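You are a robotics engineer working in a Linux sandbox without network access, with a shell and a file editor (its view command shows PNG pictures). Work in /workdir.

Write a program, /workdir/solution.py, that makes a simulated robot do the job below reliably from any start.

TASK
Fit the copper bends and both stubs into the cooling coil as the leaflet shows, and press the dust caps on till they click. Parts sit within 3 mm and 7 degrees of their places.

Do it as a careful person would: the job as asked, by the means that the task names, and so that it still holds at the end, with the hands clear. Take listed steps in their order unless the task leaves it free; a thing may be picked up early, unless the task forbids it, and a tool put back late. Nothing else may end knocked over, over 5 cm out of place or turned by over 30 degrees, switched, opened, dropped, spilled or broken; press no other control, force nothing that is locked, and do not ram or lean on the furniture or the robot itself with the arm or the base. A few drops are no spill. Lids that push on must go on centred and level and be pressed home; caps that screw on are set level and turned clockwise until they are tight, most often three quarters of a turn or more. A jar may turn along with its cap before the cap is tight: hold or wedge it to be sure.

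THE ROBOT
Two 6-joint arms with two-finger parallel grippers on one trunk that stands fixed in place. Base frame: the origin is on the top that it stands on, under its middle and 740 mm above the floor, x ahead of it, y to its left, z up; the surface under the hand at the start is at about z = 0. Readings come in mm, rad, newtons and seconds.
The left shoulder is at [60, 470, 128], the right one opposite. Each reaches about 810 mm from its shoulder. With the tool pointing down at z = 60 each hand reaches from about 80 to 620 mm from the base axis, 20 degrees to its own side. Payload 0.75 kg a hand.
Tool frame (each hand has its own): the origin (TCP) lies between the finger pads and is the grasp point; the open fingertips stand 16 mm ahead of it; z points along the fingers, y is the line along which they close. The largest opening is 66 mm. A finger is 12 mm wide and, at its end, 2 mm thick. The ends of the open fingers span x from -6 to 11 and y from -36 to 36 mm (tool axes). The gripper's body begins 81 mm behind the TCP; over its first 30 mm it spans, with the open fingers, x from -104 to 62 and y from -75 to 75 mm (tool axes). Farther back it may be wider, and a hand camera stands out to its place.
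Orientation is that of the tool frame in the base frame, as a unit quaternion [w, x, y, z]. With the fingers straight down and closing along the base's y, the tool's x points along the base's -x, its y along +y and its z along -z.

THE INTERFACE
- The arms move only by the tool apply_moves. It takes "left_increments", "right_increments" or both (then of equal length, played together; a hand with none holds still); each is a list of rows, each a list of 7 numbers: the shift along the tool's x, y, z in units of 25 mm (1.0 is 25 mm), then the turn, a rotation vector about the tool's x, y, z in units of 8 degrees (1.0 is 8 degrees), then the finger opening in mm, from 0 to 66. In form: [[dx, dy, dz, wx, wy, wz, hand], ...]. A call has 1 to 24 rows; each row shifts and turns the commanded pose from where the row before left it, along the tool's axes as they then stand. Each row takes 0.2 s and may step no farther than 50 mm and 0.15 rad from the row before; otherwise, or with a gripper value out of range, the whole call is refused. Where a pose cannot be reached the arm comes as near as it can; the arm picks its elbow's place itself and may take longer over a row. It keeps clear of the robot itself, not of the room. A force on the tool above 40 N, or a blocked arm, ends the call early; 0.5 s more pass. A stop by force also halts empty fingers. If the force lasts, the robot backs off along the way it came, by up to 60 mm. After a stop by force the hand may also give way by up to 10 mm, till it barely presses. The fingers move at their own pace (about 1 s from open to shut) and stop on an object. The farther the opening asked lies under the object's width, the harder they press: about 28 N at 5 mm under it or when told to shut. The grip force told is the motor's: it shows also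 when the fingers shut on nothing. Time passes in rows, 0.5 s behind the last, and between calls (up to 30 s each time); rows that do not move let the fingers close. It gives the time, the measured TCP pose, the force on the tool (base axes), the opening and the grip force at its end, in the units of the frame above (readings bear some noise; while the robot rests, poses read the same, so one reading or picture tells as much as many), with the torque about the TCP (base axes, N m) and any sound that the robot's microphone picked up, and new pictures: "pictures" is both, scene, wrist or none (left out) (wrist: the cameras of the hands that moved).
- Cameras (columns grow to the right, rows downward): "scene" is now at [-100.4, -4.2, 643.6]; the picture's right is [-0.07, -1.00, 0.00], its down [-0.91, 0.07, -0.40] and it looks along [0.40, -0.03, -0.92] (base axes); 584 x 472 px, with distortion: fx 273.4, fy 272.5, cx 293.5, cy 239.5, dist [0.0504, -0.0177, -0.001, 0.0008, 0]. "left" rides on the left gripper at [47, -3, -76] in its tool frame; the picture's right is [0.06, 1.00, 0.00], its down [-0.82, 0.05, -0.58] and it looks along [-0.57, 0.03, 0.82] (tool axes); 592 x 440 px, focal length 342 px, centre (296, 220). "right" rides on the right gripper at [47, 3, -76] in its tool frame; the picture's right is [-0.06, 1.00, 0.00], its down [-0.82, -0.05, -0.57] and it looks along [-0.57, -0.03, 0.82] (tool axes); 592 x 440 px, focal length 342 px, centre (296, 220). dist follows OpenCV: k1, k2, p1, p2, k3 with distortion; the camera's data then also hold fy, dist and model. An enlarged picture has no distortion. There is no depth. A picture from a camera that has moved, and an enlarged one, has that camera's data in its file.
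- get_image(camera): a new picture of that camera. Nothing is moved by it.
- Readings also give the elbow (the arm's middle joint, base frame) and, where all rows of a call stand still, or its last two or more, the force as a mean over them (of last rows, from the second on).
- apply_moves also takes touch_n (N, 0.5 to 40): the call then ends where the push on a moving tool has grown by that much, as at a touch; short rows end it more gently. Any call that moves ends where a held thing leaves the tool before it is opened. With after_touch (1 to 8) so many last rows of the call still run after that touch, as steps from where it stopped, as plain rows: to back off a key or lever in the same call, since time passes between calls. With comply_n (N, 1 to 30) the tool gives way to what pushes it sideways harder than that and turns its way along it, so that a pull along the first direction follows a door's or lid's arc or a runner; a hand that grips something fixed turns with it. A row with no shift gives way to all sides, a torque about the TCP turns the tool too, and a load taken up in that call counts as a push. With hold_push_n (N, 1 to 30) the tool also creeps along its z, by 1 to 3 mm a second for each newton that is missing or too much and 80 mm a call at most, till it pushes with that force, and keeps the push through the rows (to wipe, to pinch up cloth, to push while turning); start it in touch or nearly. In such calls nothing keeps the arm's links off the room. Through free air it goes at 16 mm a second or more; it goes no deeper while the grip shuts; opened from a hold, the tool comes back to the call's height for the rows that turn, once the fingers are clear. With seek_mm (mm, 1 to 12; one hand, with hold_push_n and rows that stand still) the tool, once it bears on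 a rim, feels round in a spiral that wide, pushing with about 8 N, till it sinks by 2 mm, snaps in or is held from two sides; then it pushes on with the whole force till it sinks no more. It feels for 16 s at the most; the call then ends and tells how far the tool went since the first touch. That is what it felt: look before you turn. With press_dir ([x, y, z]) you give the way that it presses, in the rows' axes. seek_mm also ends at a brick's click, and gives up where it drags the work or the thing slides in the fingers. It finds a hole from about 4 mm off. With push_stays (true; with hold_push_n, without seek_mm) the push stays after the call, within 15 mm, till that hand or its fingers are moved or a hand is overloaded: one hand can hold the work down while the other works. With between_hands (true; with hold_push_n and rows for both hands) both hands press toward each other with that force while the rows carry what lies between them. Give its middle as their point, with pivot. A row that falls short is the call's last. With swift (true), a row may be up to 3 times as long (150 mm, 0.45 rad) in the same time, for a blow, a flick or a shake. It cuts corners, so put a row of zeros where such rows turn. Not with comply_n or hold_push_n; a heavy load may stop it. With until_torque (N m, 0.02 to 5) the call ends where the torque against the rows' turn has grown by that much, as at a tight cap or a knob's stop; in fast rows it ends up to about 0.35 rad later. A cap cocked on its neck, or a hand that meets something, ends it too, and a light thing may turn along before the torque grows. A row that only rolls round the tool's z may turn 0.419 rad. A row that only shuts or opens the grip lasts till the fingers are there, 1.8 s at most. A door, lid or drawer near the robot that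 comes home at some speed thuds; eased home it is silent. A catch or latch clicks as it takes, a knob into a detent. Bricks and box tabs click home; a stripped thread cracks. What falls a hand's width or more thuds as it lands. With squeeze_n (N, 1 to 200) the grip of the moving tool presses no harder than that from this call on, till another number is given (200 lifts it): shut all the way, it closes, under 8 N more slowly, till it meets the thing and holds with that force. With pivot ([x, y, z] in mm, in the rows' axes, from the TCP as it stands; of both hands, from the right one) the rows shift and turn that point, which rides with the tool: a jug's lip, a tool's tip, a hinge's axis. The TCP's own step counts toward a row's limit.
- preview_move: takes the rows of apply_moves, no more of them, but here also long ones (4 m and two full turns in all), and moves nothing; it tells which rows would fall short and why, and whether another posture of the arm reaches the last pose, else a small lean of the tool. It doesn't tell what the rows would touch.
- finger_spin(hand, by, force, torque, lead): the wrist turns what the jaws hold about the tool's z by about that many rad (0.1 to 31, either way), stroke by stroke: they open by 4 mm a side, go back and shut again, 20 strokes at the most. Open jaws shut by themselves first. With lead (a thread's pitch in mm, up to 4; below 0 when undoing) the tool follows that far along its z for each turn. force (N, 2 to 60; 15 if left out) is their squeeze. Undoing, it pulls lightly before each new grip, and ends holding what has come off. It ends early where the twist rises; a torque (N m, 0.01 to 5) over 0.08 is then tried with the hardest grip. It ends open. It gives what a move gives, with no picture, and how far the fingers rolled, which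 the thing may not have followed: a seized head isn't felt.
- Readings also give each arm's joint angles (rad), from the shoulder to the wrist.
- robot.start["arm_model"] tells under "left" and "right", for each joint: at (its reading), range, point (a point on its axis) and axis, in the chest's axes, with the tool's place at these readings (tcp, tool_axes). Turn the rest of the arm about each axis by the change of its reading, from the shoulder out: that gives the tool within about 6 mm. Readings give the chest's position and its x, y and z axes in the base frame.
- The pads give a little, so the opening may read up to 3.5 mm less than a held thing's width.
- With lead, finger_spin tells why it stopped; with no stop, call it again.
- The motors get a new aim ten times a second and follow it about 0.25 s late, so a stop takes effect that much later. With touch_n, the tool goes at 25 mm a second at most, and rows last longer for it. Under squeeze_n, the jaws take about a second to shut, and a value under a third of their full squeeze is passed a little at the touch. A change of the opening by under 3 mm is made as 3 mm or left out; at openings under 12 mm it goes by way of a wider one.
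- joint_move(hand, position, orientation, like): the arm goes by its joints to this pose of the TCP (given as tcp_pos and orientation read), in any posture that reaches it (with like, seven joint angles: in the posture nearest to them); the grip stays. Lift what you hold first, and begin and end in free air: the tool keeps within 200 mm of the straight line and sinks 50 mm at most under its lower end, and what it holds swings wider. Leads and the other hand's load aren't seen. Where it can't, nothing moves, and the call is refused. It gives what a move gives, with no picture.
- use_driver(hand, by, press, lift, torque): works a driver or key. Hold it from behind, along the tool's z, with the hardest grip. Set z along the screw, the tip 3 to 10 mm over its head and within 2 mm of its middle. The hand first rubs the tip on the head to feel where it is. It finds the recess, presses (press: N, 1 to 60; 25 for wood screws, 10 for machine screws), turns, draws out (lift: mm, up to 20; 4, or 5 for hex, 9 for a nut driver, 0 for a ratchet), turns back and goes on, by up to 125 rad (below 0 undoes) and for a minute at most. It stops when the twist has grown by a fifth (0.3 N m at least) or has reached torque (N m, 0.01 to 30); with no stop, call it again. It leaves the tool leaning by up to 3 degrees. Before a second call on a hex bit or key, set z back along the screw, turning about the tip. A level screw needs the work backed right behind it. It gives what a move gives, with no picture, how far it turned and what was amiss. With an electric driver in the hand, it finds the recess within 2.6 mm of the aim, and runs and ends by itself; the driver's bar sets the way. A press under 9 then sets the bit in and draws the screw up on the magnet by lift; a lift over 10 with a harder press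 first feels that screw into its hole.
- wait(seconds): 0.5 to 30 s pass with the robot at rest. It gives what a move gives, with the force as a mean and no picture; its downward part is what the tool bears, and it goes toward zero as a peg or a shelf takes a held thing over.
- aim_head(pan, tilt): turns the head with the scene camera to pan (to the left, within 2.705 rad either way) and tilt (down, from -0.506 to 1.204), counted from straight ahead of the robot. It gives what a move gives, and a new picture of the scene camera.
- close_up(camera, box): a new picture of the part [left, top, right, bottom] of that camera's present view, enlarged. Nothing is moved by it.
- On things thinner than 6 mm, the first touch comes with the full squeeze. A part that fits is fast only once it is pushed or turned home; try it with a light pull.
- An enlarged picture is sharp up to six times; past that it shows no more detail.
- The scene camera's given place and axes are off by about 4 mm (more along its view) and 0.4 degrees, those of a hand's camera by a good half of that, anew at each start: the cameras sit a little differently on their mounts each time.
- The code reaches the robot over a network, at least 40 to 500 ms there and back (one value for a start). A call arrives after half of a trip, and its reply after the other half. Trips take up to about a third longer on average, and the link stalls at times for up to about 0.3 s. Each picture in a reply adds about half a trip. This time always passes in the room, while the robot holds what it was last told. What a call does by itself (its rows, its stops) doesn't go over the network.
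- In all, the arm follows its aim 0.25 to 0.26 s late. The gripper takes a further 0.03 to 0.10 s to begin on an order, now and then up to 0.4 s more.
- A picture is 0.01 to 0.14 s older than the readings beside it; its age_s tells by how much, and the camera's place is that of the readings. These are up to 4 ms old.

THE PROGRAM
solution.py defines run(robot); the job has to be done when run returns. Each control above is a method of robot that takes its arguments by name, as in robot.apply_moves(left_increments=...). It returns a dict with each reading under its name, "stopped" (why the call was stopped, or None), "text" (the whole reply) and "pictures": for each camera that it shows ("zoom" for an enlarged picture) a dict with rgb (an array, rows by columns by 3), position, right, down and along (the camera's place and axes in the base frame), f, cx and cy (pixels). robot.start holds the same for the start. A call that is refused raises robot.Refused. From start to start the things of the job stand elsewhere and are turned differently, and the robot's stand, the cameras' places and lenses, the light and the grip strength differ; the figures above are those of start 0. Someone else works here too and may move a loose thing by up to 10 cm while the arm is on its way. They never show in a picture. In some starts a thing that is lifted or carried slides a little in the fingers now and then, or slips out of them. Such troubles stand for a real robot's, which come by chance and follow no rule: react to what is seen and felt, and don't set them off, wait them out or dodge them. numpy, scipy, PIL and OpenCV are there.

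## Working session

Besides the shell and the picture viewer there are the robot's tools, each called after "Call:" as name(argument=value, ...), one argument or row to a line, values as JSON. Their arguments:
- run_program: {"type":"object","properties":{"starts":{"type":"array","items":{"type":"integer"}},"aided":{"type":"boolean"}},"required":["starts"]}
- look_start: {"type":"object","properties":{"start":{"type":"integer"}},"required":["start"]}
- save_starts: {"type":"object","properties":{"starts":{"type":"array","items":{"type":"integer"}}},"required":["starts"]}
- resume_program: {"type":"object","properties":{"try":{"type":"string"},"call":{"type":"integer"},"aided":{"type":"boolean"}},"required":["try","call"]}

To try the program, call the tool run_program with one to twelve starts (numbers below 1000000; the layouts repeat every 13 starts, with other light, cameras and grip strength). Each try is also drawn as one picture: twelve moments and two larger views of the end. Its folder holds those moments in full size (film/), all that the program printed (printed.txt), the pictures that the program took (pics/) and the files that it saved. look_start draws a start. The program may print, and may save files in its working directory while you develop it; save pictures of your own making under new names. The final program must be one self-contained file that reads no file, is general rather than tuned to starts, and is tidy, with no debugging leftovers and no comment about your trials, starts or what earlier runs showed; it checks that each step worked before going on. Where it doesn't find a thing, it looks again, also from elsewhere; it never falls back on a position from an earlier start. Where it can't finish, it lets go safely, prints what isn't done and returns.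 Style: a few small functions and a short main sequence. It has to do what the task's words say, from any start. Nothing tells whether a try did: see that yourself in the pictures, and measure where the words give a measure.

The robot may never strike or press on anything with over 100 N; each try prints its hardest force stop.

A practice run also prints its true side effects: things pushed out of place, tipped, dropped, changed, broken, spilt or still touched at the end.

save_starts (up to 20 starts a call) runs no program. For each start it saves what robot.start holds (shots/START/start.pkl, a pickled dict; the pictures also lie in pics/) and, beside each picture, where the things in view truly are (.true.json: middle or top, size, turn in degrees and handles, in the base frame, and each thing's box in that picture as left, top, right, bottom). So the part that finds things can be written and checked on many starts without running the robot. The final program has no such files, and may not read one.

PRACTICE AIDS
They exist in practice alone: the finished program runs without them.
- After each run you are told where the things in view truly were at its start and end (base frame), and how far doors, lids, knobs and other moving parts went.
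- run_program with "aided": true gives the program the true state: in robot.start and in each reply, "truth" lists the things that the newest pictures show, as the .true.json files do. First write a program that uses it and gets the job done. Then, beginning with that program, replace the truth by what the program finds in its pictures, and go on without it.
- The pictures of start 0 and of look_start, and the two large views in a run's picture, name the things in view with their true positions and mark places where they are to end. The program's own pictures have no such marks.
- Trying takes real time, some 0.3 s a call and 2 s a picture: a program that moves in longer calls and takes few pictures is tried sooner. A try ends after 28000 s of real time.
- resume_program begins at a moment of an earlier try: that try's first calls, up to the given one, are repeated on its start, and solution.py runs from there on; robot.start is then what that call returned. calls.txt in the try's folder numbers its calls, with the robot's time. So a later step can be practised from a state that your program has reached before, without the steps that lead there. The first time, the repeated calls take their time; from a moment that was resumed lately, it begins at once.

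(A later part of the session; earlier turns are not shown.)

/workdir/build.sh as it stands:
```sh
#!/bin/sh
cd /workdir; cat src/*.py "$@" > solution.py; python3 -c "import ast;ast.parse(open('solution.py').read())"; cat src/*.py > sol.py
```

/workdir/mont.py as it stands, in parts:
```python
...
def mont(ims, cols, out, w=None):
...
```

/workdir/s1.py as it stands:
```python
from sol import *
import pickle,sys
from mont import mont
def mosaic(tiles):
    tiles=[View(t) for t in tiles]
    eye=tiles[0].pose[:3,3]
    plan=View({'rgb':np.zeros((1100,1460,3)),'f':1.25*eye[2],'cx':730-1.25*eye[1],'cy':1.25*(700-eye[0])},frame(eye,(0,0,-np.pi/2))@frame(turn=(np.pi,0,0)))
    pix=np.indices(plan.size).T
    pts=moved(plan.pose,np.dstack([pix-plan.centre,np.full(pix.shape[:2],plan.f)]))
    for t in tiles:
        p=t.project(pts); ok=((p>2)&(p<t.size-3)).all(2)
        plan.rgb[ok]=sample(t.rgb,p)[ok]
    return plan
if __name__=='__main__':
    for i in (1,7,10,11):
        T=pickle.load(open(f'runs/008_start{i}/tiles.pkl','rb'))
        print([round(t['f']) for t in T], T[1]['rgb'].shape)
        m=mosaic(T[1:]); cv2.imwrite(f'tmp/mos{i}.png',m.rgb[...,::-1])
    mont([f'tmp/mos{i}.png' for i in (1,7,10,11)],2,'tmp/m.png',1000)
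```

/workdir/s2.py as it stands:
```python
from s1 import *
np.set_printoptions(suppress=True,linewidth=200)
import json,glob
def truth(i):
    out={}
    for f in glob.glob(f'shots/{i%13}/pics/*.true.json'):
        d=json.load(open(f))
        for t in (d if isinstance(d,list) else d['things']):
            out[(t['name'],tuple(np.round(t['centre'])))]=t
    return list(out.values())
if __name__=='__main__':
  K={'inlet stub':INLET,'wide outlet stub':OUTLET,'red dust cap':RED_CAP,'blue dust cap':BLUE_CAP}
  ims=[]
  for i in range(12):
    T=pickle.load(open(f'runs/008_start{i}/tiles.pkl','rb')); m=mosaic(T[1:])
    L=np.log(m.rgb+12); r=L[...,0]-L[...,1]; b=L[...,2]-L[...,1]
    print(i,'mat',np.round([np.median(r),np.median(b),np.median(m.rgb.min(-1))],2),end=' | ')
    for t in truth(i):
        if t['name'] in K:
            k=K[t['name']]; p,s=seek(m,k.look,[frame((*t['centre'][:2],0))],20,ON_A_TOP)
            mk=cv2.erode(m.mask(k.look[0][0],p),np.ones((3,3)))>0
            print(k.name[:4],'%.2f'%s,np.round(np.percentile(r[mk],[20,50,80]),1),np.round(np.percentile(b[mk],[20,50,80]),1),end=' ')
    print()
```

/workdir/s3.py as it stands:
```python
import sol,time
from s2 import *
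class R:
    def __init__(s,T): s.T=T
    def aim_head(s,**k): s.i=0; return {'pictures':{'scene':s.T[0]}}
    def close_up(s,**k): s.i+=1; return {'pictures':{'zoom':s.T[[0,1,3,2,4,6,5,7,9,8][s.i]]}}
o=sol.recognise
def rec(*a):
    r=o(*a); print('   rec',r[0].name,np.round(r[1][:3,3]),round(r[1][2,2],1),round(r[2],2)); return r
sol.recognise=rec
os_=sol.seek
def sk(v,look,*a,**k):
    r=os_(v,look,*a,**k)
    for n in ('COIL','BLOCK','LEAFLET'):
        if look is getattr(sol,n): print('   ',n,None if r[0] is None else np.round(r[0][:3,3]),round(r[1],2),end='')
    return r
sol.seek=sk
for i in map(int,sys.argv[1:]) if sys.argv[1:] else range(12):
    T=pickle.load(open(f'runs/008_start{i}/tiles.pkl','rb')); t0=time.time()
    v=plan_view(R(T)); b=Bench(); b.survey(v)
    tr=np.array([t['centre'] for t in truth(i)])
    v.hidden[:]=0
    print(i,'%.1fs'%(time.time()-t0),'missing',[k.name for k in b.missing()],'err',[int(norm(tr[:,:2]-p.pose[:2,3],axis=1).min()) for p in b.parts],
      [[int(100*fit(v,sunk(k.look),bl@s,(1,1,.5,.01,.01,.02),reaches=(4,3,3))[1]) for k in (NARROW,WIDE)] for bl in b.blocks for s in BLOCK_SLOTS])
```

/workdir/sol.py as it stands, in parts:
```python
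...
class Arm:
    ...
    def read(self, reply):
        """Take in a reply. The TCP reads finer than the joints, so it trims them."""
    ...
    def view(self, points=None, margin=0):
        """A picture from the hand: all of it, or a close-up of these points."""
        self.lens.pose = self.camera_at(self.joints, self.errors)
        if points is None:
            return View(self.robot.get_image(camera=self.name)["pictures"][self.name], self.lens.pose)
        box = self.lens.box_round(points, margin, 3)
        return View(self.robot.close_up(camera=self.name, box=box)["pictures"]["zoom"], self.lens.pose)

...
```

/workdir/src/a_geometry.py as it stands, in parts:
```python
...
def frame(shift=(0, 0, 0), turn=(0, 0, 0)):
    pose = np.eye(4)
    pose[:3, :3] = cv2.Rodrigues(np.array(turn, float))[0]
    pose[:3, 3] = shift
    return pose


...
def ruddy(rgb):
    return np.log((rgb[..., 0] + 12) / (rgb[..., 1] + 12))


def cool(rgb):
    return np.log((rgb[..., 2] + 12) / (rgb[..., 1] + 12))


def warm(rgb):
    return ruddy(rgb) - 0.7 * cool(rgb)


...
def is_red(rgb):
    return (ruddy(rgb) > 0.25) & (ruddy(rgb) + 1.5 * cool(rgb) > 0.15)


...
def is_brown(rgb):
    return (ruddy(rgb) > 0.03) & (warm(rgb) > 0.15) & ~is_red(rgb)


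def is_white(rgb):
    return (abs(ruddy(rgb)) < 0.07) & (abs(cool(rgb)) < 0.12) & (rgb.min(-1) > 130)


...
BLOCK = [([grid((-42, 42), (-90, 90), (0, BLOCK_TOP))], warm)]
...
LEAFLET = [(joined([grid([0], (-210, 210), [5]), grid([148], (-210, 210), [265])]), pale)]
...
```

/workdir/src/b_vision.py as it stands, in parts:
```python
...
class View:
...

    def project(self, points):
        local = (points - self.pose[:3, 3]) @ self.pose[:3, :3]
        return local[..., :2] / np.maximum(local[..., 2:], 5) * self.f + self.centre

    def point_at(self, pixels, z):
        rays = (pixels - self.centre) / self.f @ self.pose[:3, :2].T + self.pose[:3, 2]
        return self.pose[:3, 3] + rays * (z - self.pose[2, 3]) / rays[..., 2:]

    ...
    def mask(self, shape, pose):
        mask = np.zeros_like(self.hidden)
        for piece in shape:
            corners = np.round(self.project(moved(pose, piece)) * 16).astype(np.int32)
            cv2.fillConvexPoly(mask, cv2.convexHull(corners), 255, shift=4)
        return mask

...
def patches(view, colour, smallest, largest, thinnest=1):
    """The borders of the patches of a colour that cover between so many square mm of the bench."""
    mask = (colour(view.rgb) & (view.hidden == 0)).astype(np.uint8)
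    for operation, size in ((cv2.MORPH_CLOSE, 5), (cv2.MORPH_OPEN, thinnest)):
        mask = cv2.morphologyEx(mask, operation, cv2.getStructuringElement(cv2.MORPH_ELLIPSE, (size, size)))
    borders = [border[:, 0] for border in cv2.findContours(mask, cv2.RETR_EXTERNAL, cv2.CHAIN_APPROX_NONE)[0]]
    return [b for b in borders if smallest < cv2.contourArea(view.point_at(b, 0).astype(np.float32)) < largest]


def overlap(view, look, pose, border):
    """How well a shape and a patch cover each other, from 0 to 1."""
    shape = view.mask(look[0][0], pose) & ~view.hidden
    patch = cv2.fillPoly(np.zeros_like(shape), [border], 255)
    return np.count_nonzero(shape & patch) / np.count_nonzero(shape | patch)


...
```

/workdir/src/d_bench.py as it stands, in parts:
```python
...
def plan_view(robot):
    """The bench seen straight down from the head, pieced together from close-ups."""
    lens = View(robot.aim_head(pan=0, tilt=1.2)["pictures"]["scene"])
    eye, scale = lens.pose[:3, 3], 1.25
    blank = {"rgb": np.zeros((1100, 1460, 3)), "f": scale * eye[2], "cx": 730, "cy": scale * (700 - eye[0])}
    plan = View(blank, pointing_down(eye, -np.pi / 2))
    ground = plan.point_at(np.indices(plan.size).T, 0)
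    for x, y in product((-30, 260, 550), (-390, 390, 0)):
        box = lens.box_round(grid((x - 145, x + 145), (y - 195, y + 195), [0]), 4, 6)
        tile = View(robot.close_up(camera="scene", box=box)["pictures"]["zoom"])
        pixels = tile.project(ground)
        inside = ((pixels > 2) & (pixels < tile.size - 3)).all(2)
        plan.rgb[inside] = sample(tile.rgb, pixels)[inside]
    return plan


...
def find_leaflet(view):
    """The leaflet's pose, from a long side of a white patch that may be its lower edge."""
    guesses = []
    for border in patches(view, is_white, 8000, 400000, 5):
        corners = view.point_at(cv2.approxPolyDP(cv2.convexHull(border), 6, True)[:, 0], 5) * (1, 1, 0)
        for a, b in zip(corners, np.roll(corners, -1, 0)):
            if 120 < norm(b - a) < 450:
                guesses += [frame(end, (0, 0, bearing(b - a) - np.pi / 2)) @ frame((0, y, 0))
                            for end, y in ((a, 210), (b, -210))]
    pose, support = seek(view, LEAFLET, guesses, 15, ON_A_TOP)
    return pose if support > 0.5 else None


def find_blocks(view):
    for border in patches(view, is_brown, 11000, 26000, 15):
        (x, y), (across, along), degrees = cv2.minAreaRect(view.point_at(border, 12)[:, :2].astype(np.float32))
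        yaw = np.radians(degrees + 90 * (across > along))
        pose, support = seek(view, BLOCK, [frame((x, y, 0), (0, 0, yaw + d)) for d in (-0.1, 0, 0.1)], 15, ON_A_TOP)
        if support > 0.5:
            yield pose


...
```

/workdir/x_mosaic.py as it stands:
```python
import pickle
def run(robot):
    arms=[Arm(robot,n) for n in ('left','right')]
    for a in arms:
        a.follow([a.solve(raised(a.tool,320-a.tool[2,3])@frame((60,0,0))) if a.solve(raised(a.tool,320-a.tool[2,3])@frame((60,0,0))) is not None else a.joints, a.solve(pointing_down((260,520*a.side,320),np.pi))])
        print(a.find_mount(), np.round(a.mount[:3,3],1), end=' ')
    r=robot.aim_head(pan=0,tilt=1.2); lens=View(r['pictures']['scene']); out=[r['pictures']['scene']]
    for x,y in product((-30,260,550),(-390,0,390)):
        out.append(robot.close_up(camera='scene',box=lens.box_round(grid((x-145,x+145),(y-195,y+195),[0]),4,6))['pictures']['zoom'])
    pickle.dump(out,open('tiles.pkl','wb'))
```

```bash
cd /workdir && python3 - <<'E'
p='/workdir/src/b_vision.py'; s=open(p).read()
s=s.replace("cv2.contourArea(view.point_at(b, 0).astype(np.float32))","cv2.contourArea(np.float32(view.point_at(b, 0)[:, :2]))")
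open(p,'w').write(s)
E
./build.sh x_mosaic.py; python3 s3.py
```

```text
    COIL [118. -18.  -2.] 0.85    LEAFLET [338.  23.  -0.] 0.95    BLOCK [ 117. -294.   -0.] 0.9    BLOCK [143. 271.   0.] 0.94    BLOCK [ 657. -446.    0.] 0.52    BLOCK [663. 446.   0.] 0.53   rec outlet stub [213.  65.  -0.] 1.0 1.43
   rec inlet stub [ 245. -246.    0.] 1.0 1.72
   rec outlet stub [625. 516.  10.] 0.0 0.77
   rec outlet stub [624. 377.  10.] -0.0 0.67
   rec inlet stub [ 611. -584.   10.] -0.0 0.68
   rec inlet stub [625. 295.   0.] 1.0 0.19
   rec inlet stub [688. 565.  10.] 0.0 0.59
   rec red cap [ 205. -399.   -0.] 1.0 1.89
   rec blue cap [16. 45. 17.] -1.0 0.42
   rec blue cap [ 234. -129.   -0.] 1.0 1.92
0 5.6s missing [] err [11, 10, 11, 10, 10, 10, 10, 10, 12, 12, 10] [[15, 40], [46, 83], [68, 41], [76, 54], [72, 59], [74, 48], [77, 57], [88, 57], [0, 0], [0, 0], [0, 0], [0, 0], [0, 0], [0, 0], [0, 0], [0, 0]]
    COIL [226. -28.   1.] 0.89    LEAFLET [-66. -27.   0.] 0.91    BLOCK [  53. -278.    0.] 1.0    BLOCK [107. 258.  -0.] 0.86   rec outlet stub [  2. 500.   0.] 1.0 0.56
   rec outlet stub [-69. 570.  10.] -0.0 0.71
   rec outlet stub [44. 40. 10.] -0.0 0.43
   rec outlet stub [ 103. -503.    0.] 1.0 0.49
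   rec outlet stub [110. 154.   0.] 1.0 1.83
   rec inlet stub [304. 305.  -0.] 1.0 1.89
   rec blue cap [220. 391.  -0.] 1.0 1.92
1 4.2s missing ['red cap'] err [4, 3, 3, 4, 4, 3, 4, 5, 5, 4] [[76, 53], [81, 60], [88, 67], [88, 58], [72, 55], [78, 58], [57, 87], [17, 36]]
    COIL [224.  71.   0.] 0.83    LEAFLET [453. 198.  -0.] 0.95    BLOCK [ 173. -210.   -0.] 0.89    BLOCK [295. 363.  -0.] 0.88   rec inlet stub [-129. -423.    0.] 1.0 0.39
   rec outlet stub [-73. 452.  10.] 0.0 0.57
   rec outlet stub [  42. -572.   -0.] 1.0 0.45
   rec outlet stub [ 85. 409.  10.] 0.0 0.56
   rec outlet stub [109. 495.   0.] 1.0 0.82
   rec inlet stub [336.  82.   0.] 1.0 1.66
   rec outlet stub [ 355. -128.    0.] 1.0 1.85
   rec outlet stub [ 433. -531.   10.] -0.0 0.3
   rec red cap [389. -78.  -0.] 1.0 1.9
   rec blue cap [ 157. -325.   -0.] 1.0 1.93
2 5.6s missing [] err [4, 3, 3, 4, 4, 4, 4, 4, 4, 4, 3] [[4, 24], [31, 81], [82, 33], [79, 44], [74, 13], [72, 36], [73, 44], [75, 45]]
    COIL [223.  72.   6.] 0.84    LEAFLET [471.  23.   0.] 1.0    BLOCK [ 313. -211.   -0.] 0.92    BLOCK [332. 365.  -0.] 0.88   rec inlet stub [-127. -411.   -0.] 1.0 0.29
   rec outlet stub [-68. 447.  10.] -0.0 0.81
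   rec inlet stub [-12. 476.   9.] -0.0 0.37
   rec outlet stub [ 82. 410.  10.] -0.0 0.53
   rec outlet stub [108. 495.   0.] 1.0 0.81
   rec inlet stub [331. -92.   0.] 1.0 1.82
   rec outlet stub [390.  66.   0.] 1.0 1.63
   rec red cap [ 118. -208.   -0.] 1.0 1.85
   rec blue cap [ 403. -121.   -0.] 1.0 1.92
3 5.2s missing [] err [2, 1, 1, 1, 1, 1, 1, 1, 1, 2, 1] [[4, 20], [39, 74], [67, 5], [75, 16], [73, 5], [70, 16], [72, 19], [71, 16]]
    COIL [222.  75.   3.] 0.83    LEAFLET [441. 115.  -0.] 0.98    BLOCK [287. 364.  -0.] 0.85    BLOCK [ 281. -220.   -0.] 0.59   rec wide bend [ 215. -283.    6.] -0.0 0.82
   rec outlet stub [385. -55.  -0.] 1.0 1.76
   rec inlet stub [ 367. -233.    0.] 1.0 1.89
   rec red cap [ 489. -188.    0.] 1.0 1.95
   rec blue cap [-152.   54.   12.] -0.0 0.59
   rec blue cap [26. 25. 12.] 0.0 0.48
4 4.9s missing ['narrow bend', 'narrow bend', 'wide bend', 'blue cap'] err [3, 2, 2, 3, 2, 2, 2] [[78, 51], [75, 52], [75, 49], [80, 59], [0, 5], [8, 10], [4, 21], [2, 10]]
    COIL [266.  73.  -5.] 0.85    LEAFLET [536. 157.  -0.] 1.0    BLOCK [293. 389.  -0.] 0.89    BLOCK [ 389. -181.   -0.] 0.83   rec inlet stub [ -85. -554.   -0.] 1.0 0.42
   rec inlet stub [ 176. -174.    0.] 1.0 1.66
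   rec outlet stub [389. 120.  -0.] 1.0 1.58
   rec red cap [150.  -5.  -0.] 1.0 1.89
   rec blue cap [-123.   37.   12.] -0.0 0.51
   rec blue cap [18. 35. -0.] 1.0 0.53
   rec blue cap [ 265. -219.   -0.] 1.0 1.92
5 3.7s missing [] err [6, 6, 5, 5, 8, 8, 8, 7, 7, 6, 7] [[81, 6], [76, 15], [78, 48], [80, 44], [7, 19], [43, 70], [65, 10], [75, 23]]
    COIL [273.  19.  -8.] 0.81    LEAFLET [781. -97.  -0.] 0.47    BLOCK [ 198. -247.   -0.] 0.87    BLOCK [247. 329.  -0.] 0.85   rec outlet stub [-24. -49.  10.] 0.0 0.42
   rec outlet stub [ 35. 356.  10.] 0.0 0.43
   rec inlet stub [ 370. -241.    0.] 1.0 1.85
   rec outlet stub [426. -48.   0.] 1.0 1.81
   rec outlet stub [580. 247.  10.] -0.0 0.29
   rec outlet stub [551. -13.  10.] -0.0 0.35
   rec outlet stub [629. 196.   9.] 0.0 1.05
   rec outlet stub [604. 241.  10.] 0.0 0.56
   rec outlet stub [570. 167.  10.] 0.0 0.67
   rec outlet stub [656.   2.  10.] -0.0 0.67
   rec outlet stub [601. 292.  10.] 0.0 0.62
   rec outlet stub [660. -60.  10.] 0.0 0.57
   rec outlet stub [601. 292.  10.] 0.0 0.66
   rec red cap [ 510. -138.    0.] 1.0 1.85
   rec red cap [653. 201.  -0.] 1.0 0.61
   rec blue cap [ 547. -229.    0.] 1.0 1.94
   rec blue cap [663. 196.  12.] 0.0 0.73
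6 7.0s missing [] err [5, 5, 6, 5, 5, 4, 4, 4, 5, 5, 4] [[7, 29], [32, 81], [79, 48], [82, 50], [76, 7], [67, 13], [72, 8], [73, 11]]
    COIL [220.  73.  -3.] 0.84    LEAFLET [460.  13.  -0.] 0.99    BLOCK [219. 344.  -0.] 0.93    BLOCK [ 260. -193.   -0.] 0.91   rec outlet stub [ 343. -107.    0.] 1.0 1.62
   rec inlet stub [395. 125.  -0.] 1.0 1.64
   rec red cap [  66. -288.   -0.] 1.0 1.93
   rec blue cap [ 141. -230.   -0.] 1.0 1.8
7 3.3s missing [] err [3, 3, 2, 3, 3, 3, 3, 4, 3, 5, 3] [[79, 13], [69, 42], [76, 55], [74, 53], [2, 22], [34, 82], [77, 30], [72, 41]]
    COIL [220.  73.   8.] 0.84    LEAFLET [465.  34.  -0.] 1.0    BLOCK [-168.  301.    0.] 0.66    BLOCK [ 232. -211.   -0.] 0.97    BLOCK [335. 365.  -0.] 0.89   rec outlet stub [ 54. 518.  10.] -0.0 0.28
   rec outlet stub [  -8. -491.    0.] 1.0 0.27
   rec outlet stub [ 72. -73.   0.] 1.0 1.56
   rec inlet stub [ 85. 559.   9.] 0.0 0.68
   rec outlet stub [ 195. -527.   10.] 0.0 0.33
   rec inlet stub [ 319. -109.    0.] 1.0 1.86
   rec outlet stub [ 446. -525.   10.] -0.0 0.3
   rec red cap [355. -41.  -0.] 1.0 1.91
   rec blue cap [ 226. -302.   -0.] 1.0 1.9
8 4.7s missing [] err [2, 2, 2, 4, 5, 4, 4, 3, 1, 3, 2] [[0, 0], [0, 0], [0, 0], [0, 0], [4, 21], [33, 83], [80, 41], [83, 54], [79, 8], [75, 9], [78, 14], [78, 28]]
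    COIL [276.  66.  -5.] 0.81    LEAFLET [708. -77.   0.] 0.45    BLOCK [316. 368.  -0.] 0.83    BLOCK [ 352. -186.   -0.] 0.87   rec outlet stub [ -4. -53.   0.] 1.0 0.39
   rec outlet stub [ 77. 361.  10.] 0.0 0.3
   rec inlet stub [ 103. -155.    0.] 1.0 1.65
   rec outlet stub [ 176. -224.   -0.] 1.0 1.69
   rec outlet stub [ 511. -116.   -0.] 1.0 0.56
   rec outlet stub [528. 215.  -0.] 1.0 0.74
   rec outlet stub [566. -25.  10.] -0.0 0.42
   rec inlet stub [556. 264.   9.] -0.0 0.55
   rec outlet stub [517. 191.  10.] 0.0 0.75
   rec outlet stub [578. -39.   9.] -0.0 0.85
   rec outlet stub [550. 317.  10.] 0.0 0.63
   rec outlet stub [562. 317.  10.] 0.0 0.65
   rec red cap [ 560. -125.    0.] 1.0 1.44
   rec red cap [599. 225.  -0.] 1.0 0.7
   rec red cap [697. 193.  -0.] 1.0 1.57
   rec blue cap [ 238. -303.   -0.] 1.0 1.84
   rec blue cap [600. 212.  -0.] 1.0 0.69
   rec blue cap [703. 242.  -0.] 1.0 1.85
9 6.7s missing [] err [9, 9, 8, 9, 9, 9, 8, 136, 7, 8, 105] [[77, 6], [70, 8], [74, 8], [69, 4], [0, 20], [34, 69], [67, 6], [69, 15]]
    COIL [229.  74.   6.] 0.83    LEAFLET [486. 149.   0.] 0.92    BLOCK [ 257. -209.   -0.] 0.97    BLOCK [275. 383.  -0.] 0.75   rec inlet stub [   1. -130.    0.] 1.0 1.75
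   rec outlet stub [ 392. -134.    0.] 1.0 1.67
   rec red cap [ 519. -134.    0.] 1.0 1.95
   rec blue cap [-63.  39.  12.] -0.0 0.38
   rec blue cap [ 448. -278.    0.] 1.0 1.94
10 3.2s missing [] err [6, 6, 6, 4, 5, 5, 5, 7, 6, 6, 5] [[4, 22], [29, 81], [76, 10], [70, 22], [81, 48], [79, 54], [81, 56], [84, 53]]
    COIL [220.  79.   4.] 0.84    LEAFLET [510.  60.  -0.] 1.0    BLOCK [-166.  303.    0.] 0.63    BLOCK [ 270. -223.   -0.] 0.95    BLOCK [392. 333.   0.] 0.81   rec outlet stub [-140.  516.   10.] -0.0 0.46
   rec inlet stub [324.  19.   0.] 1.0 1.56
   rec outlet stub [388.  -5.   0.] 1.0 1.55
   rec blue cap [403. -80.  -0.] 1.0 1.93
11 3.0s missing ['red cap'] err [6, 5, 6, 5, 5, 5, 5, 6, 6, 5] [[0, 0], [0, 0], [0, 0], [0, 0], [6, 30], [51, 83], [76, 39], [80, 44], [81, 46], [79, 48], [86, 53], [87, 55]]
```

```bash
cd /workdir && cat > s4.py <<'E'
from s2 import *
fs=[]
for i in range(12):
    T=pickle.load(open(f'runs/008_start{i}/tiles.pkl','rb')); m=mosaic(T[1:])
    tr={t['name']:t for t in truth(i)}
    out=[]
    if 'leaflet' in tr:
        t=tr['leaflet']; P=frame((*t['centre'][:2],0),(0,0,np.radians(t['yaw']+90)))@frame((-97,0,0))
        c=np.median(m.rgb[m.mask(LEAFLET[0][0],P)>0],0); out+=['leaf',np.round([ruddy(c),cool(c),c.min()],2)]
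    c=m.rgb[200:900,150:1300].reshape(-1,3); c=c[ruddy(c)<-0.0]; out+=['mat',np.round(np.percentile(ruddy(c),[5,50,95]),2),np.round(np.percentile(cool(c),[5,50,95]),2),np.percentile(c.min(1),[5,50,99]).round()]
    print(i,*out)
    if i in (0,4,6,9):
        im=m.rgb*0.6
        for f,col in ((is_white,(255,255,255)),(is_brown,(255,160,0)),(is_red,(255,0,0)),(is_blue,(0,0,255))): im[f(m.rgb)]=im[f(m.rgb)]*.5+np.array(col)*.7
        cv2.imwrite(f'tmp/mos{i}.png',im[...,::-1].clip(0,255).astype(np.uint8)); fs.append(f'tmp/mos{i}.png')
mont(fs,2,'tmp/m.png',900)
E
python3 s4.py
```

```text
0 leaf [  0.04  -0.02 181.1 ] mat [-0.19 -0.1  -0.02] [-0.14 -0.08  0.03] [ 42. 132. 194.]
1 mat [-0.24 -0.18 -0.08] [-0.23 -0.19 -0.13] [ 58.  86. 140.]
2 leaf [  0.03  -0.01 189.33] mat [-0.16 -0.09 -0.02] [-0.18 -0.1  -0.  ] [ 49. 127. 199.]
3 leaf [  0.    -0.04 199.32] mat [-0.21 -0.14 -0.02] [-0.22 -0.15  0.01] [ 41. 117. 209.]
4 leaf [  0.02  -0.03 195.39] mat [-0.22 -0.14 -0.01] [-0.16 -0.11  0.02] [ 41. 118. 209.]
5 leaf [ -0.    -0.02 186.01] mat [-0.21 -0.15 -0.03] [-0.17 -0.11  0.02] [ 36. 112. 193.]
6 leaf [  0.05  -0.07 181.18] mat [-0.15 -0.08 -0.04] [-0.24 -0.16 -0.09] [ 47. 123. 156.]
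7 leaf [  0.01  -0.02 182.46] mat [-0.23 -0.15 -0.02] [-0.13 -0.08  0.04] [ 34. 111. 192.]
8 leaf [  0.03  -0.04 190.5 ] mat [-0.16 -0.1  -0.03] [-0.2  -0.14 -0.03] [ 44. 119. 212.]
9 leaf [  0.04  -0.07 203.84] mat [-0.15 -0.08 -0.04] [-0.26 -0.17 -0.1 ] [ 52. 135. 180.]
10 leaf [ -0.02  -0.02 177.44] mat [-0.24 -0.16 -0.02] [-0.17 -0.11  0.02] [ 34. 106. 183.]
11 leaf [ -0.01  -0.01 208.5 ] mat [-0.25 -0.17 -0.02] [-0.13 -0.08  0.03] [ 41. 125. 216.]
```

View /workdir/tmp/m.png

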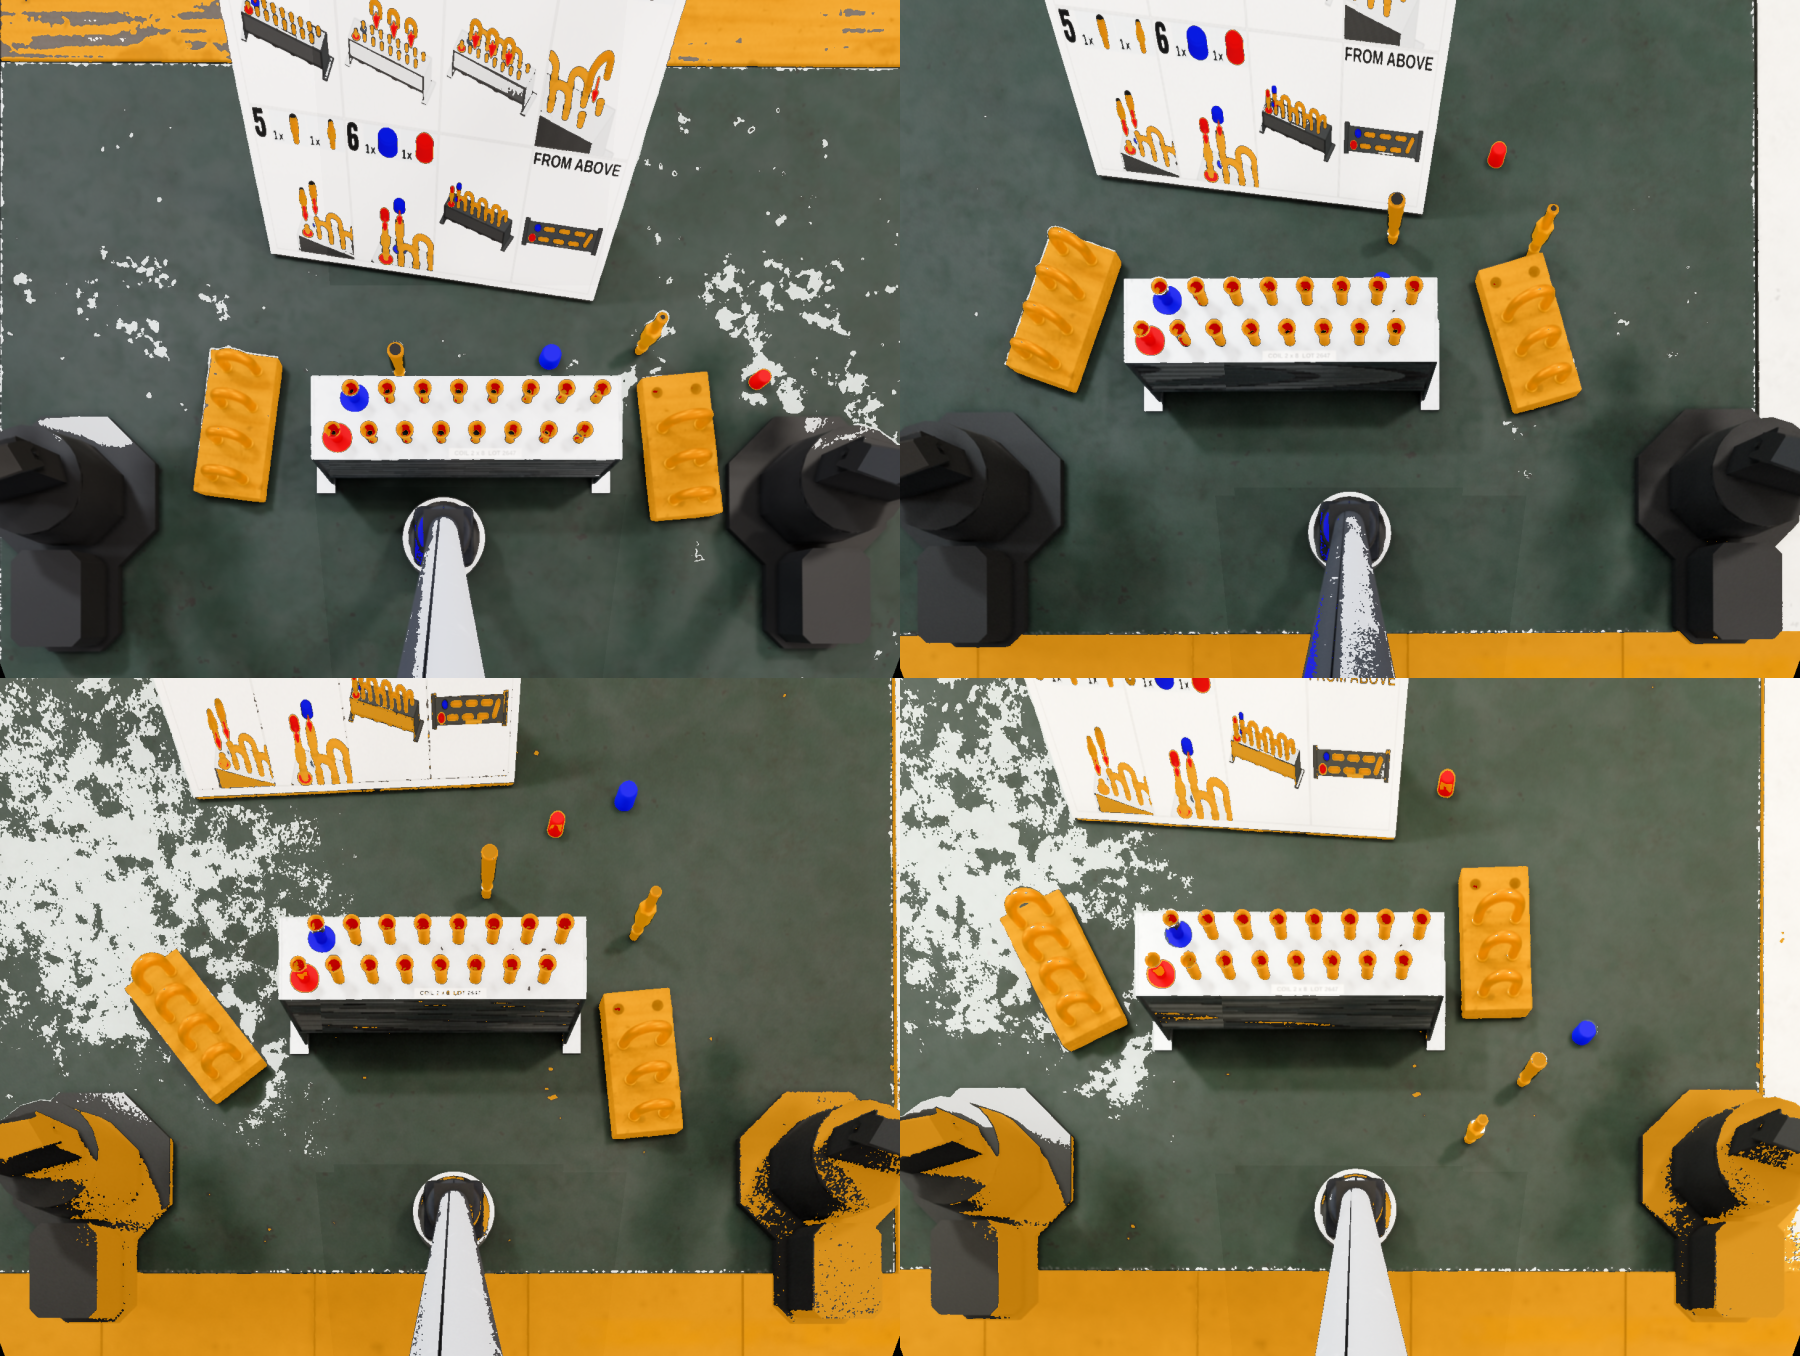

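```bash
cd /workdir && python3 - <<'E'
p='/workdir/src/a_geometry.py'; s=open(p).read()
s=s.replace("(ruddy(rgb) + 1.5 * cool(rgb) > 0.15)","(ruddy(rgb) + cool(rgb) > 0.2)")
s=s.replace("(ruddy(rgb) > 0.03) & (warm(rgb) > 0.15)","(ruddy(rgb) > 0.03) & (warm(rgb) > 0.2)")
s=s.replace("(abs(ruddy(rgb)) < 0.07) & (abs(cool(rgb)) < 0.12) & (rgb.min(-1) > 130)","(ruddy(rgb) + cool(rgb) > -0.09) & (abs(warm(rgb)) < 0.2) & (rgb.min(-1) > 130)")
open(p,'w').write(s)
p='/workdir/src/d_bench.py'; s=open(p).read()
s=s.replace("is_brown, 11000, 26000, 15)","is_brown, 11000, 26000, 41)").replace("        if support > 0.5:\n            yield pose","        if support + overlap(view, BLOCK, pose, border) > 1.4:\n            yield pose")
s=s.replace("is_white, 8000, 400000, 5)","is_white, 8000, 400000, 9)")
open(p,'w').write(s)
E
sed -i 's/r=o(\*a); print(\(.*\)); return r/r=o(*a); r[2]>0.9 and print(\1,end=""); return r/' s3.py
./build.sh x_mosaic.py; python3 s3.py | sed 's/\[\[.*//; s/  */ /g'
```

```text
 COIL [118. -18. -2.] 0.85 LEAFLET [338. 23. -0.] 0.95 BLOCK [ 117. -294. -0.] 0.9 BLOCK [143. 271. 0.] 0.94 rec outlet stub [213. 65. -0.] 1.0 1.38 rec inlet stub [ 245. -246. 0.] 1.0 1.65 rec red cap [ 205. -399. -0.] 1.0 1.9 rec blue cap [ 234. -129. -0.] 1.0 1.920 5.1s missing [] err [11, 10, 11, 10, 10, 10, 10, 10, 12, 12, 10] 
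 COIL [226. -28. 1.] 0.89 LEAFLET [-66. -27. 0.] 0.91 BLOCK [ 53. -278. 0.] 1.0 BLOCK [107. 258. -0.] 0.86 rec outlet stub [110. 154. 0.] 1.0 1.82 rec inlet stub [304. 305. -0.] 1.0 1.89 rec blue cap [220. 391. -0.] 1.0 1.911 3.3s missing ['red cap'] err [4, 3, 3, 4, 4, 3, 4, 5, 5, 4] 
 COIL [224. 71. 0.] 0.83 LEAFLET [453. 198. -0.] 0.95 BLOCK [-164. -308. 0.] 0.63 BLOCK [-163. 293. 0.] 0.59 BLOCK [ 159. -208. -0.] 0.55 rec inlet stub [336. 82. 0.] 1.0 1.54 rec outlet stub [ 355. -128. 0.] 1.0 1.69 rec red cap [389. -78. -0.] 1.0 1.96 rec blue cap [ 157. -325. -0.] 1.0 1.932 4.3s missing ['narrow bend', 'narrow bend', 'narrow bend', 'narrow bend', 'narrow bend', 'narrow bend', 'wide bend'] err [4, 4, 4, 3] []
 COIL [223. 72. 6.] 0.85 LEAFLET [471. 23. 0.] 1.0 BLOCK [ 298. -209. -0.] 0.62 BLOCK [332. 365. -0.] 0.87 rec inlet stub [331. -92. 0.] 1.0 1.81 rec outlet stub [390. 66. 0.] 1.0 1.6 rec red cap [ 118. -208. -0.] 1.0 1.85 rec blue cap [ 403. -121. -0.] 1.0 1.933 3.5s missing ['narrow bend', 'narrow bend', 'wide bend'] err [1, 1, 1, 1, 1, 1, 2, 1] 
 COIL [222. 75. 3.] 0.83 LEAFLET [441. 115. -0.] 0.98 BLOCK [-165. 302. 0.] 0.61 BLOCK [ 259. -226. -0.] 0.89 BLOCK [287. 364. 0.] 0.85 rec outlet stub [385. -55. -0.] 1.0 1.75 rec inlet stub [ 367. -233. 0.] 1.0 1.81 rec red cap [ 489. -188. -0.] 1.0 1.954 3.6s missing ['blue cap'] err [1, 1, 1, 3, 2, 2, 3, 2, 2, 2] 
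 COIL [266. 73. -5.] 0.85 LEAFLET [536. 157. -0.] 1.0 rec inlet stub [ 176. -174. 0.] 1.0 1.53 rec outlet stub [389. 120. 0.] 1.0 1.54 rec red cap [150. -5. -0.] 1.0 1.9 rec blue cap [ 265. -219. -0.] 1.0 1.925 4.8s missing ['narrow bend', 'narrow bend', 'narrow bend', 'narrow bend', 'narrow bend', 'narrow bend', 'wide bend'] err [7, 6, 7, 6] []
 COIL [273. 19. -8.] 0.81 LEAFLET [558. 125. -1.] 1.0 BLOCK [ 198. -247. -0.] 0.87 BLOCK [247. 329. -0.] 0.85 rec inlet stub [ 370. -241. 0.] 1.0 1.85 rec outlet stub [426. -48. 0.] 1.0 1.78 rec red cap [ 510. -138. 0.] 1.0 1.95 rec blue cap [ 547. -229. 0.] 1.0 1.956 5.8s missing [] err [5, 5, 6, 5, 5, 4, 4, 4, 5, 5, 4] 
 COIL [220. 73. -3.] 0.85 LEAFLET [460. 13. -0.] 0.99 BLOCK [-167. 240. 0.] 0.65 rec outlet stub [ 343. -107. 0.] 1.0 1.59 rec inlet stub [395. 125. -0.] 1.0 1.64 rec red cap [ 66. -288. -0.] 1.0 1.93 rec blue cap [ 141. -230. -0.] 1.0 1.827 3.9s missing ['narrow bend', 'narrow bend', 'narrow bend', 'narrow bend', 'narrow bend', 'narrow bend', 'wide bend'] err [3, 3, 5, 3] []
 COIL [220. 73. 8.] 0.84 LEAFLET [465. 34. -0.] 1.0 BLOCK [-168. 302. 0.] 0.66 BLOCK [ 232. -211. -0.] 0.97 BLOCK [335. 365. -0.] 0.89 rec outlet stub [ 72. -73. 0.] 1.0 1.57 rec inlet stub [ 319. -109. 0.] 1.0 1.86 rec red cap [355. -41. -0.] 1.0 1.96 rec blue cap [ 226. -302. -0.] 1.0 1.98 3.9s missing [] err [2, 2, 2, 4, 5, 4, 4, 3, 1, 3, 2] 
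 COIL [276. 66. -5.] 0.81 LEAFLET [505. 151. -0.] 1.0 BLOCK [316. 368. -0.] 0.83 BLOCK [ 352. -186. -0.] 0.87 rec inlet stub [ 103. -155. 0.] 1.0 1.65 rec outlet stub [ 176. -224. -0.] 1.0 1.66 rec red cap [ 560. -125. 0.] 1.0 1.93 rec blue cap [ 238. -303. -0.] 1.0 1.849 4.7s missing [] err [9, 9, 8, 9, 9, 9, 8, 9, 9, 7, 8] 
 COIL [229. 74. 6.] 0.83 LEAFLET [486. 149. 0.] 0.92 BLOCK [-158. 258. -0.] 0.58 rec inlet stub [ 1. -130. 0.] 1.0 1.72 rec outlet stub [ 392. -134. 0.] 1.0 1.64 rec red cap [ 519. -134. 0.] 1.0 1.96 rec blue cap [ 448. -278. 0.] 1.0 1.9410 3.3s missing ['narrow bend', 'narrow bend', 'narrow bend', 'narrow bend', 'narrow bend', 'narrow bend', 'wide bend'] err [7, 6, 6, 5] []
 COIL [220. 79. 4.] 0.83 LEAFLET [510. 60. -0.] 1.0 BLOCK [-166. 257. 0.] 0.64 rec inlet stub [324. 19. 0.] 1.0 1.55 rec outlet stub [388. -5. 0.] 1.0 1.55 rec blue cap [403. -79. -0.] 1.0 1.9311 3.7s missing ['narrow bend', 'narrow bend', 'narrow bend', 'narrow bend', 'narrow bend', 'narrow bend', 'wide bend', 'red cap'] err [6, 5, 6] []
```

```bash
cd /workdir && python3 - <<'E'
p='/workdir/src/b_vision.py'; s=open(p).read()
s=s.replace('''    def project(self''','''    def balanced(self):
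        """Take out the light's colour cast, judging by what is nearly grey."""
        is_grey = (abs(ruddy(self.rgb) + cool(self.rgb)) < 0.06) & (abs(warm(self.rgb)) < 0.25)
        grey = self.rgb[is_grey].sum(0, float) + 1
        self.rgb *= grey.mean() / grey
        return self

    def project(self''')
open(p,'w').write(s)
p='/workdir/src/a_geometry.py'; s=open(p).read()
s=s.replace("(ruddy(rgb) > 0.03) & (warm(rgb) > 0.2)","(ruddy(rgb) > 0.02) & (warm(rgb) > 0.09)")
s=s.replace("(ruddy(rgb) + cool(rgb) > -0.09) & (abs(warm(rgb)) < 0.2)","(ruddy(rgb) + cool(rgb) > -0.07) & (abs(warm(rgb)) < 0.1)")
open(p,'w').write(s)
p='/workdir/src/d_bench.py'; s=open(p).read()
s=s.replace("    return plan\n","    return plan.balanced()\n").replace("26000, 41)","26000, 31)")
open(p,'w').write(s)
E
./build.sh x_mosaic.py; python3 s3.py | sed 's/\[\[.*//; s/  */ /g; s/\[[-0-9. ]*\]//g'; sed -i 's/m=mosaic(T\[1:\])/m=mosaic(T[1:]).balanced()/; s/(0,4,6,9)/(0,5,6,10)/' s4.py; python3 s4.py >/dev/null
```

```text
 COIL  0.85 LEAFLET  0.94 BLOCK  0.9 BLOCK  0.94 BLOCK  0.52 rec outlet stub  1.0 1.46 rec inlet stub  1.0 1.65 rec red cap  1.0 1.88 rec blue cap  1.0 1.930 3.5s missing  err [11, 10, 11, 10, 10, 10, 10, 10, 12, 12, 10] 
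 COIL  0.89 LEAFLET  0.91 BLOCK  1.0 BLOCK  0.86 rec outlet stub  1.0 1.79 rec inlet stub  1.0 1.89 rec blue cap  1.0 1.91 4.9s missing ['red cap'] err [4, 3, 3, 4, 4, 3, 4, 5, 5, 4] 
 COIL  0.83 LEAFLET  0.95 BLOCK  0.89 BLOCK  0.88 rec inlet stub  1.0 1.51 rec outlet stub  1.0 1.83 rec red cap  1.0 1.95 rec blue cap  1.0 1.912 4.7s missing  err [4, 3, 3, 4, 4, 4, 4, 4, 4, 4, 3] 
 COIL  0.85 LEAFLET  1.0 BLOCK  0.92 BLOCK  0.88 rec inlet stub  1.0 1.84 rec outlet stub  1.0 1.76 rec red cap  1.0 1.87 rec blue cap  1.0 1.923 3.9s missing  err [2, 1, 1, 1, 1, 1, 1, 1, 1, 2, 1] 
 COIL  0.83 LEAFLET  0.98 BLOCK  0.89 BLOCK  0.85 rec outlet stub  1.0 1.73 rec inlet stub  1.0 1.86 rec red cap  1.0 1.964 3.1s missing ['blue cap'] err [1, 1, 1, 3, 2, 2, 3, 2, 2, 2] 
 COIL  0.85 LEAFLET  1.0 BLOCK  0.89 BLOCK  0.83 rec inlet stub  1.0 1.69 rec outlet stub  1.0 1.59 rec red cap  1.0 1.89 rec blue cap  1.0 1.95 5.0s missing  err [6, 6, 5, 5, 8, 8, 8, 7, 7, 6, 7] 
 COIL  0.82 LEAFLET  1.0 BLOCK  0.87 BLOCK  0.85 rec inlet stub  1.0 1.81 rec outlet stub  1.0 1.8 rec red cap  1.0 1.95 rec blue cap  1.0 1.966 4.5s missing  err [5, 5, 6, 5, 5, 4, 4, 4, 5, 5, 4] 
 COIL  0.85 LEAFLET  0.99 BLOCK  0.93 BLOCK  0.91 rec outlet stub  1.0 1.79 rec inlet stub  1.0 1.66 rec red cap  1.0 1.95 rec blue cap  1.0 1.817 3.8s missing  err [3, 3, 2, 3, 3, 3, 3, 4, 3, 3, 5] 
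 COIL  0.85 LEAFLET  1.0 BLOCK  0.65 BLOCK  0.97 BLOCK  0.9 rec outlet stub  1.0 1.56 rec inlet stub  1.0 1.84 rec red cap  1.0 1.96 rec blue cap  1.0 1.898 4.6s missing  err [2, 2, 2, 4, 5, 4, 4, 3, 1, 3, 2] 
 COIL  0.82 LEAFLET  1.0 BLOCK  0.82 BLOCK  0.83 rec inlet stub  1.0 1.59 rec outlet stub  1.0 1.68 rec red cap  1.0 1.94 rec blue cap  1.0 1.99 3.9s missing  err [9, 9, 8, 9, 9, 9, 8, 9, 9, 7, 8] 
 COIL  0.82 LEAFLET  0.92 BLOCK  0.97 BLOCK  0.76 rec inlet stub  1.0 1.79 rec outlet stub  1.0 1.84 rec red cap  1.0 1.97 rec blue cap  1.0 1.9310 4.3s missing  err [6, 6, 6, 4, 5, 5, 5, 7, 6, 5, 6] 
 COIL  0.83 LEAFLET  1.0 BLOCK  0.64 BLOCK  0.95 BLOCK  0.81 rec inlet stub  1.0 1.6 rec outlet stub  1.0 1.59 rec blue cap  1.0 1.9311 2.8s missing ['red cap'] err [6, 5, 6, 5, 5, 5, 5, 6, 6, 5] 
```

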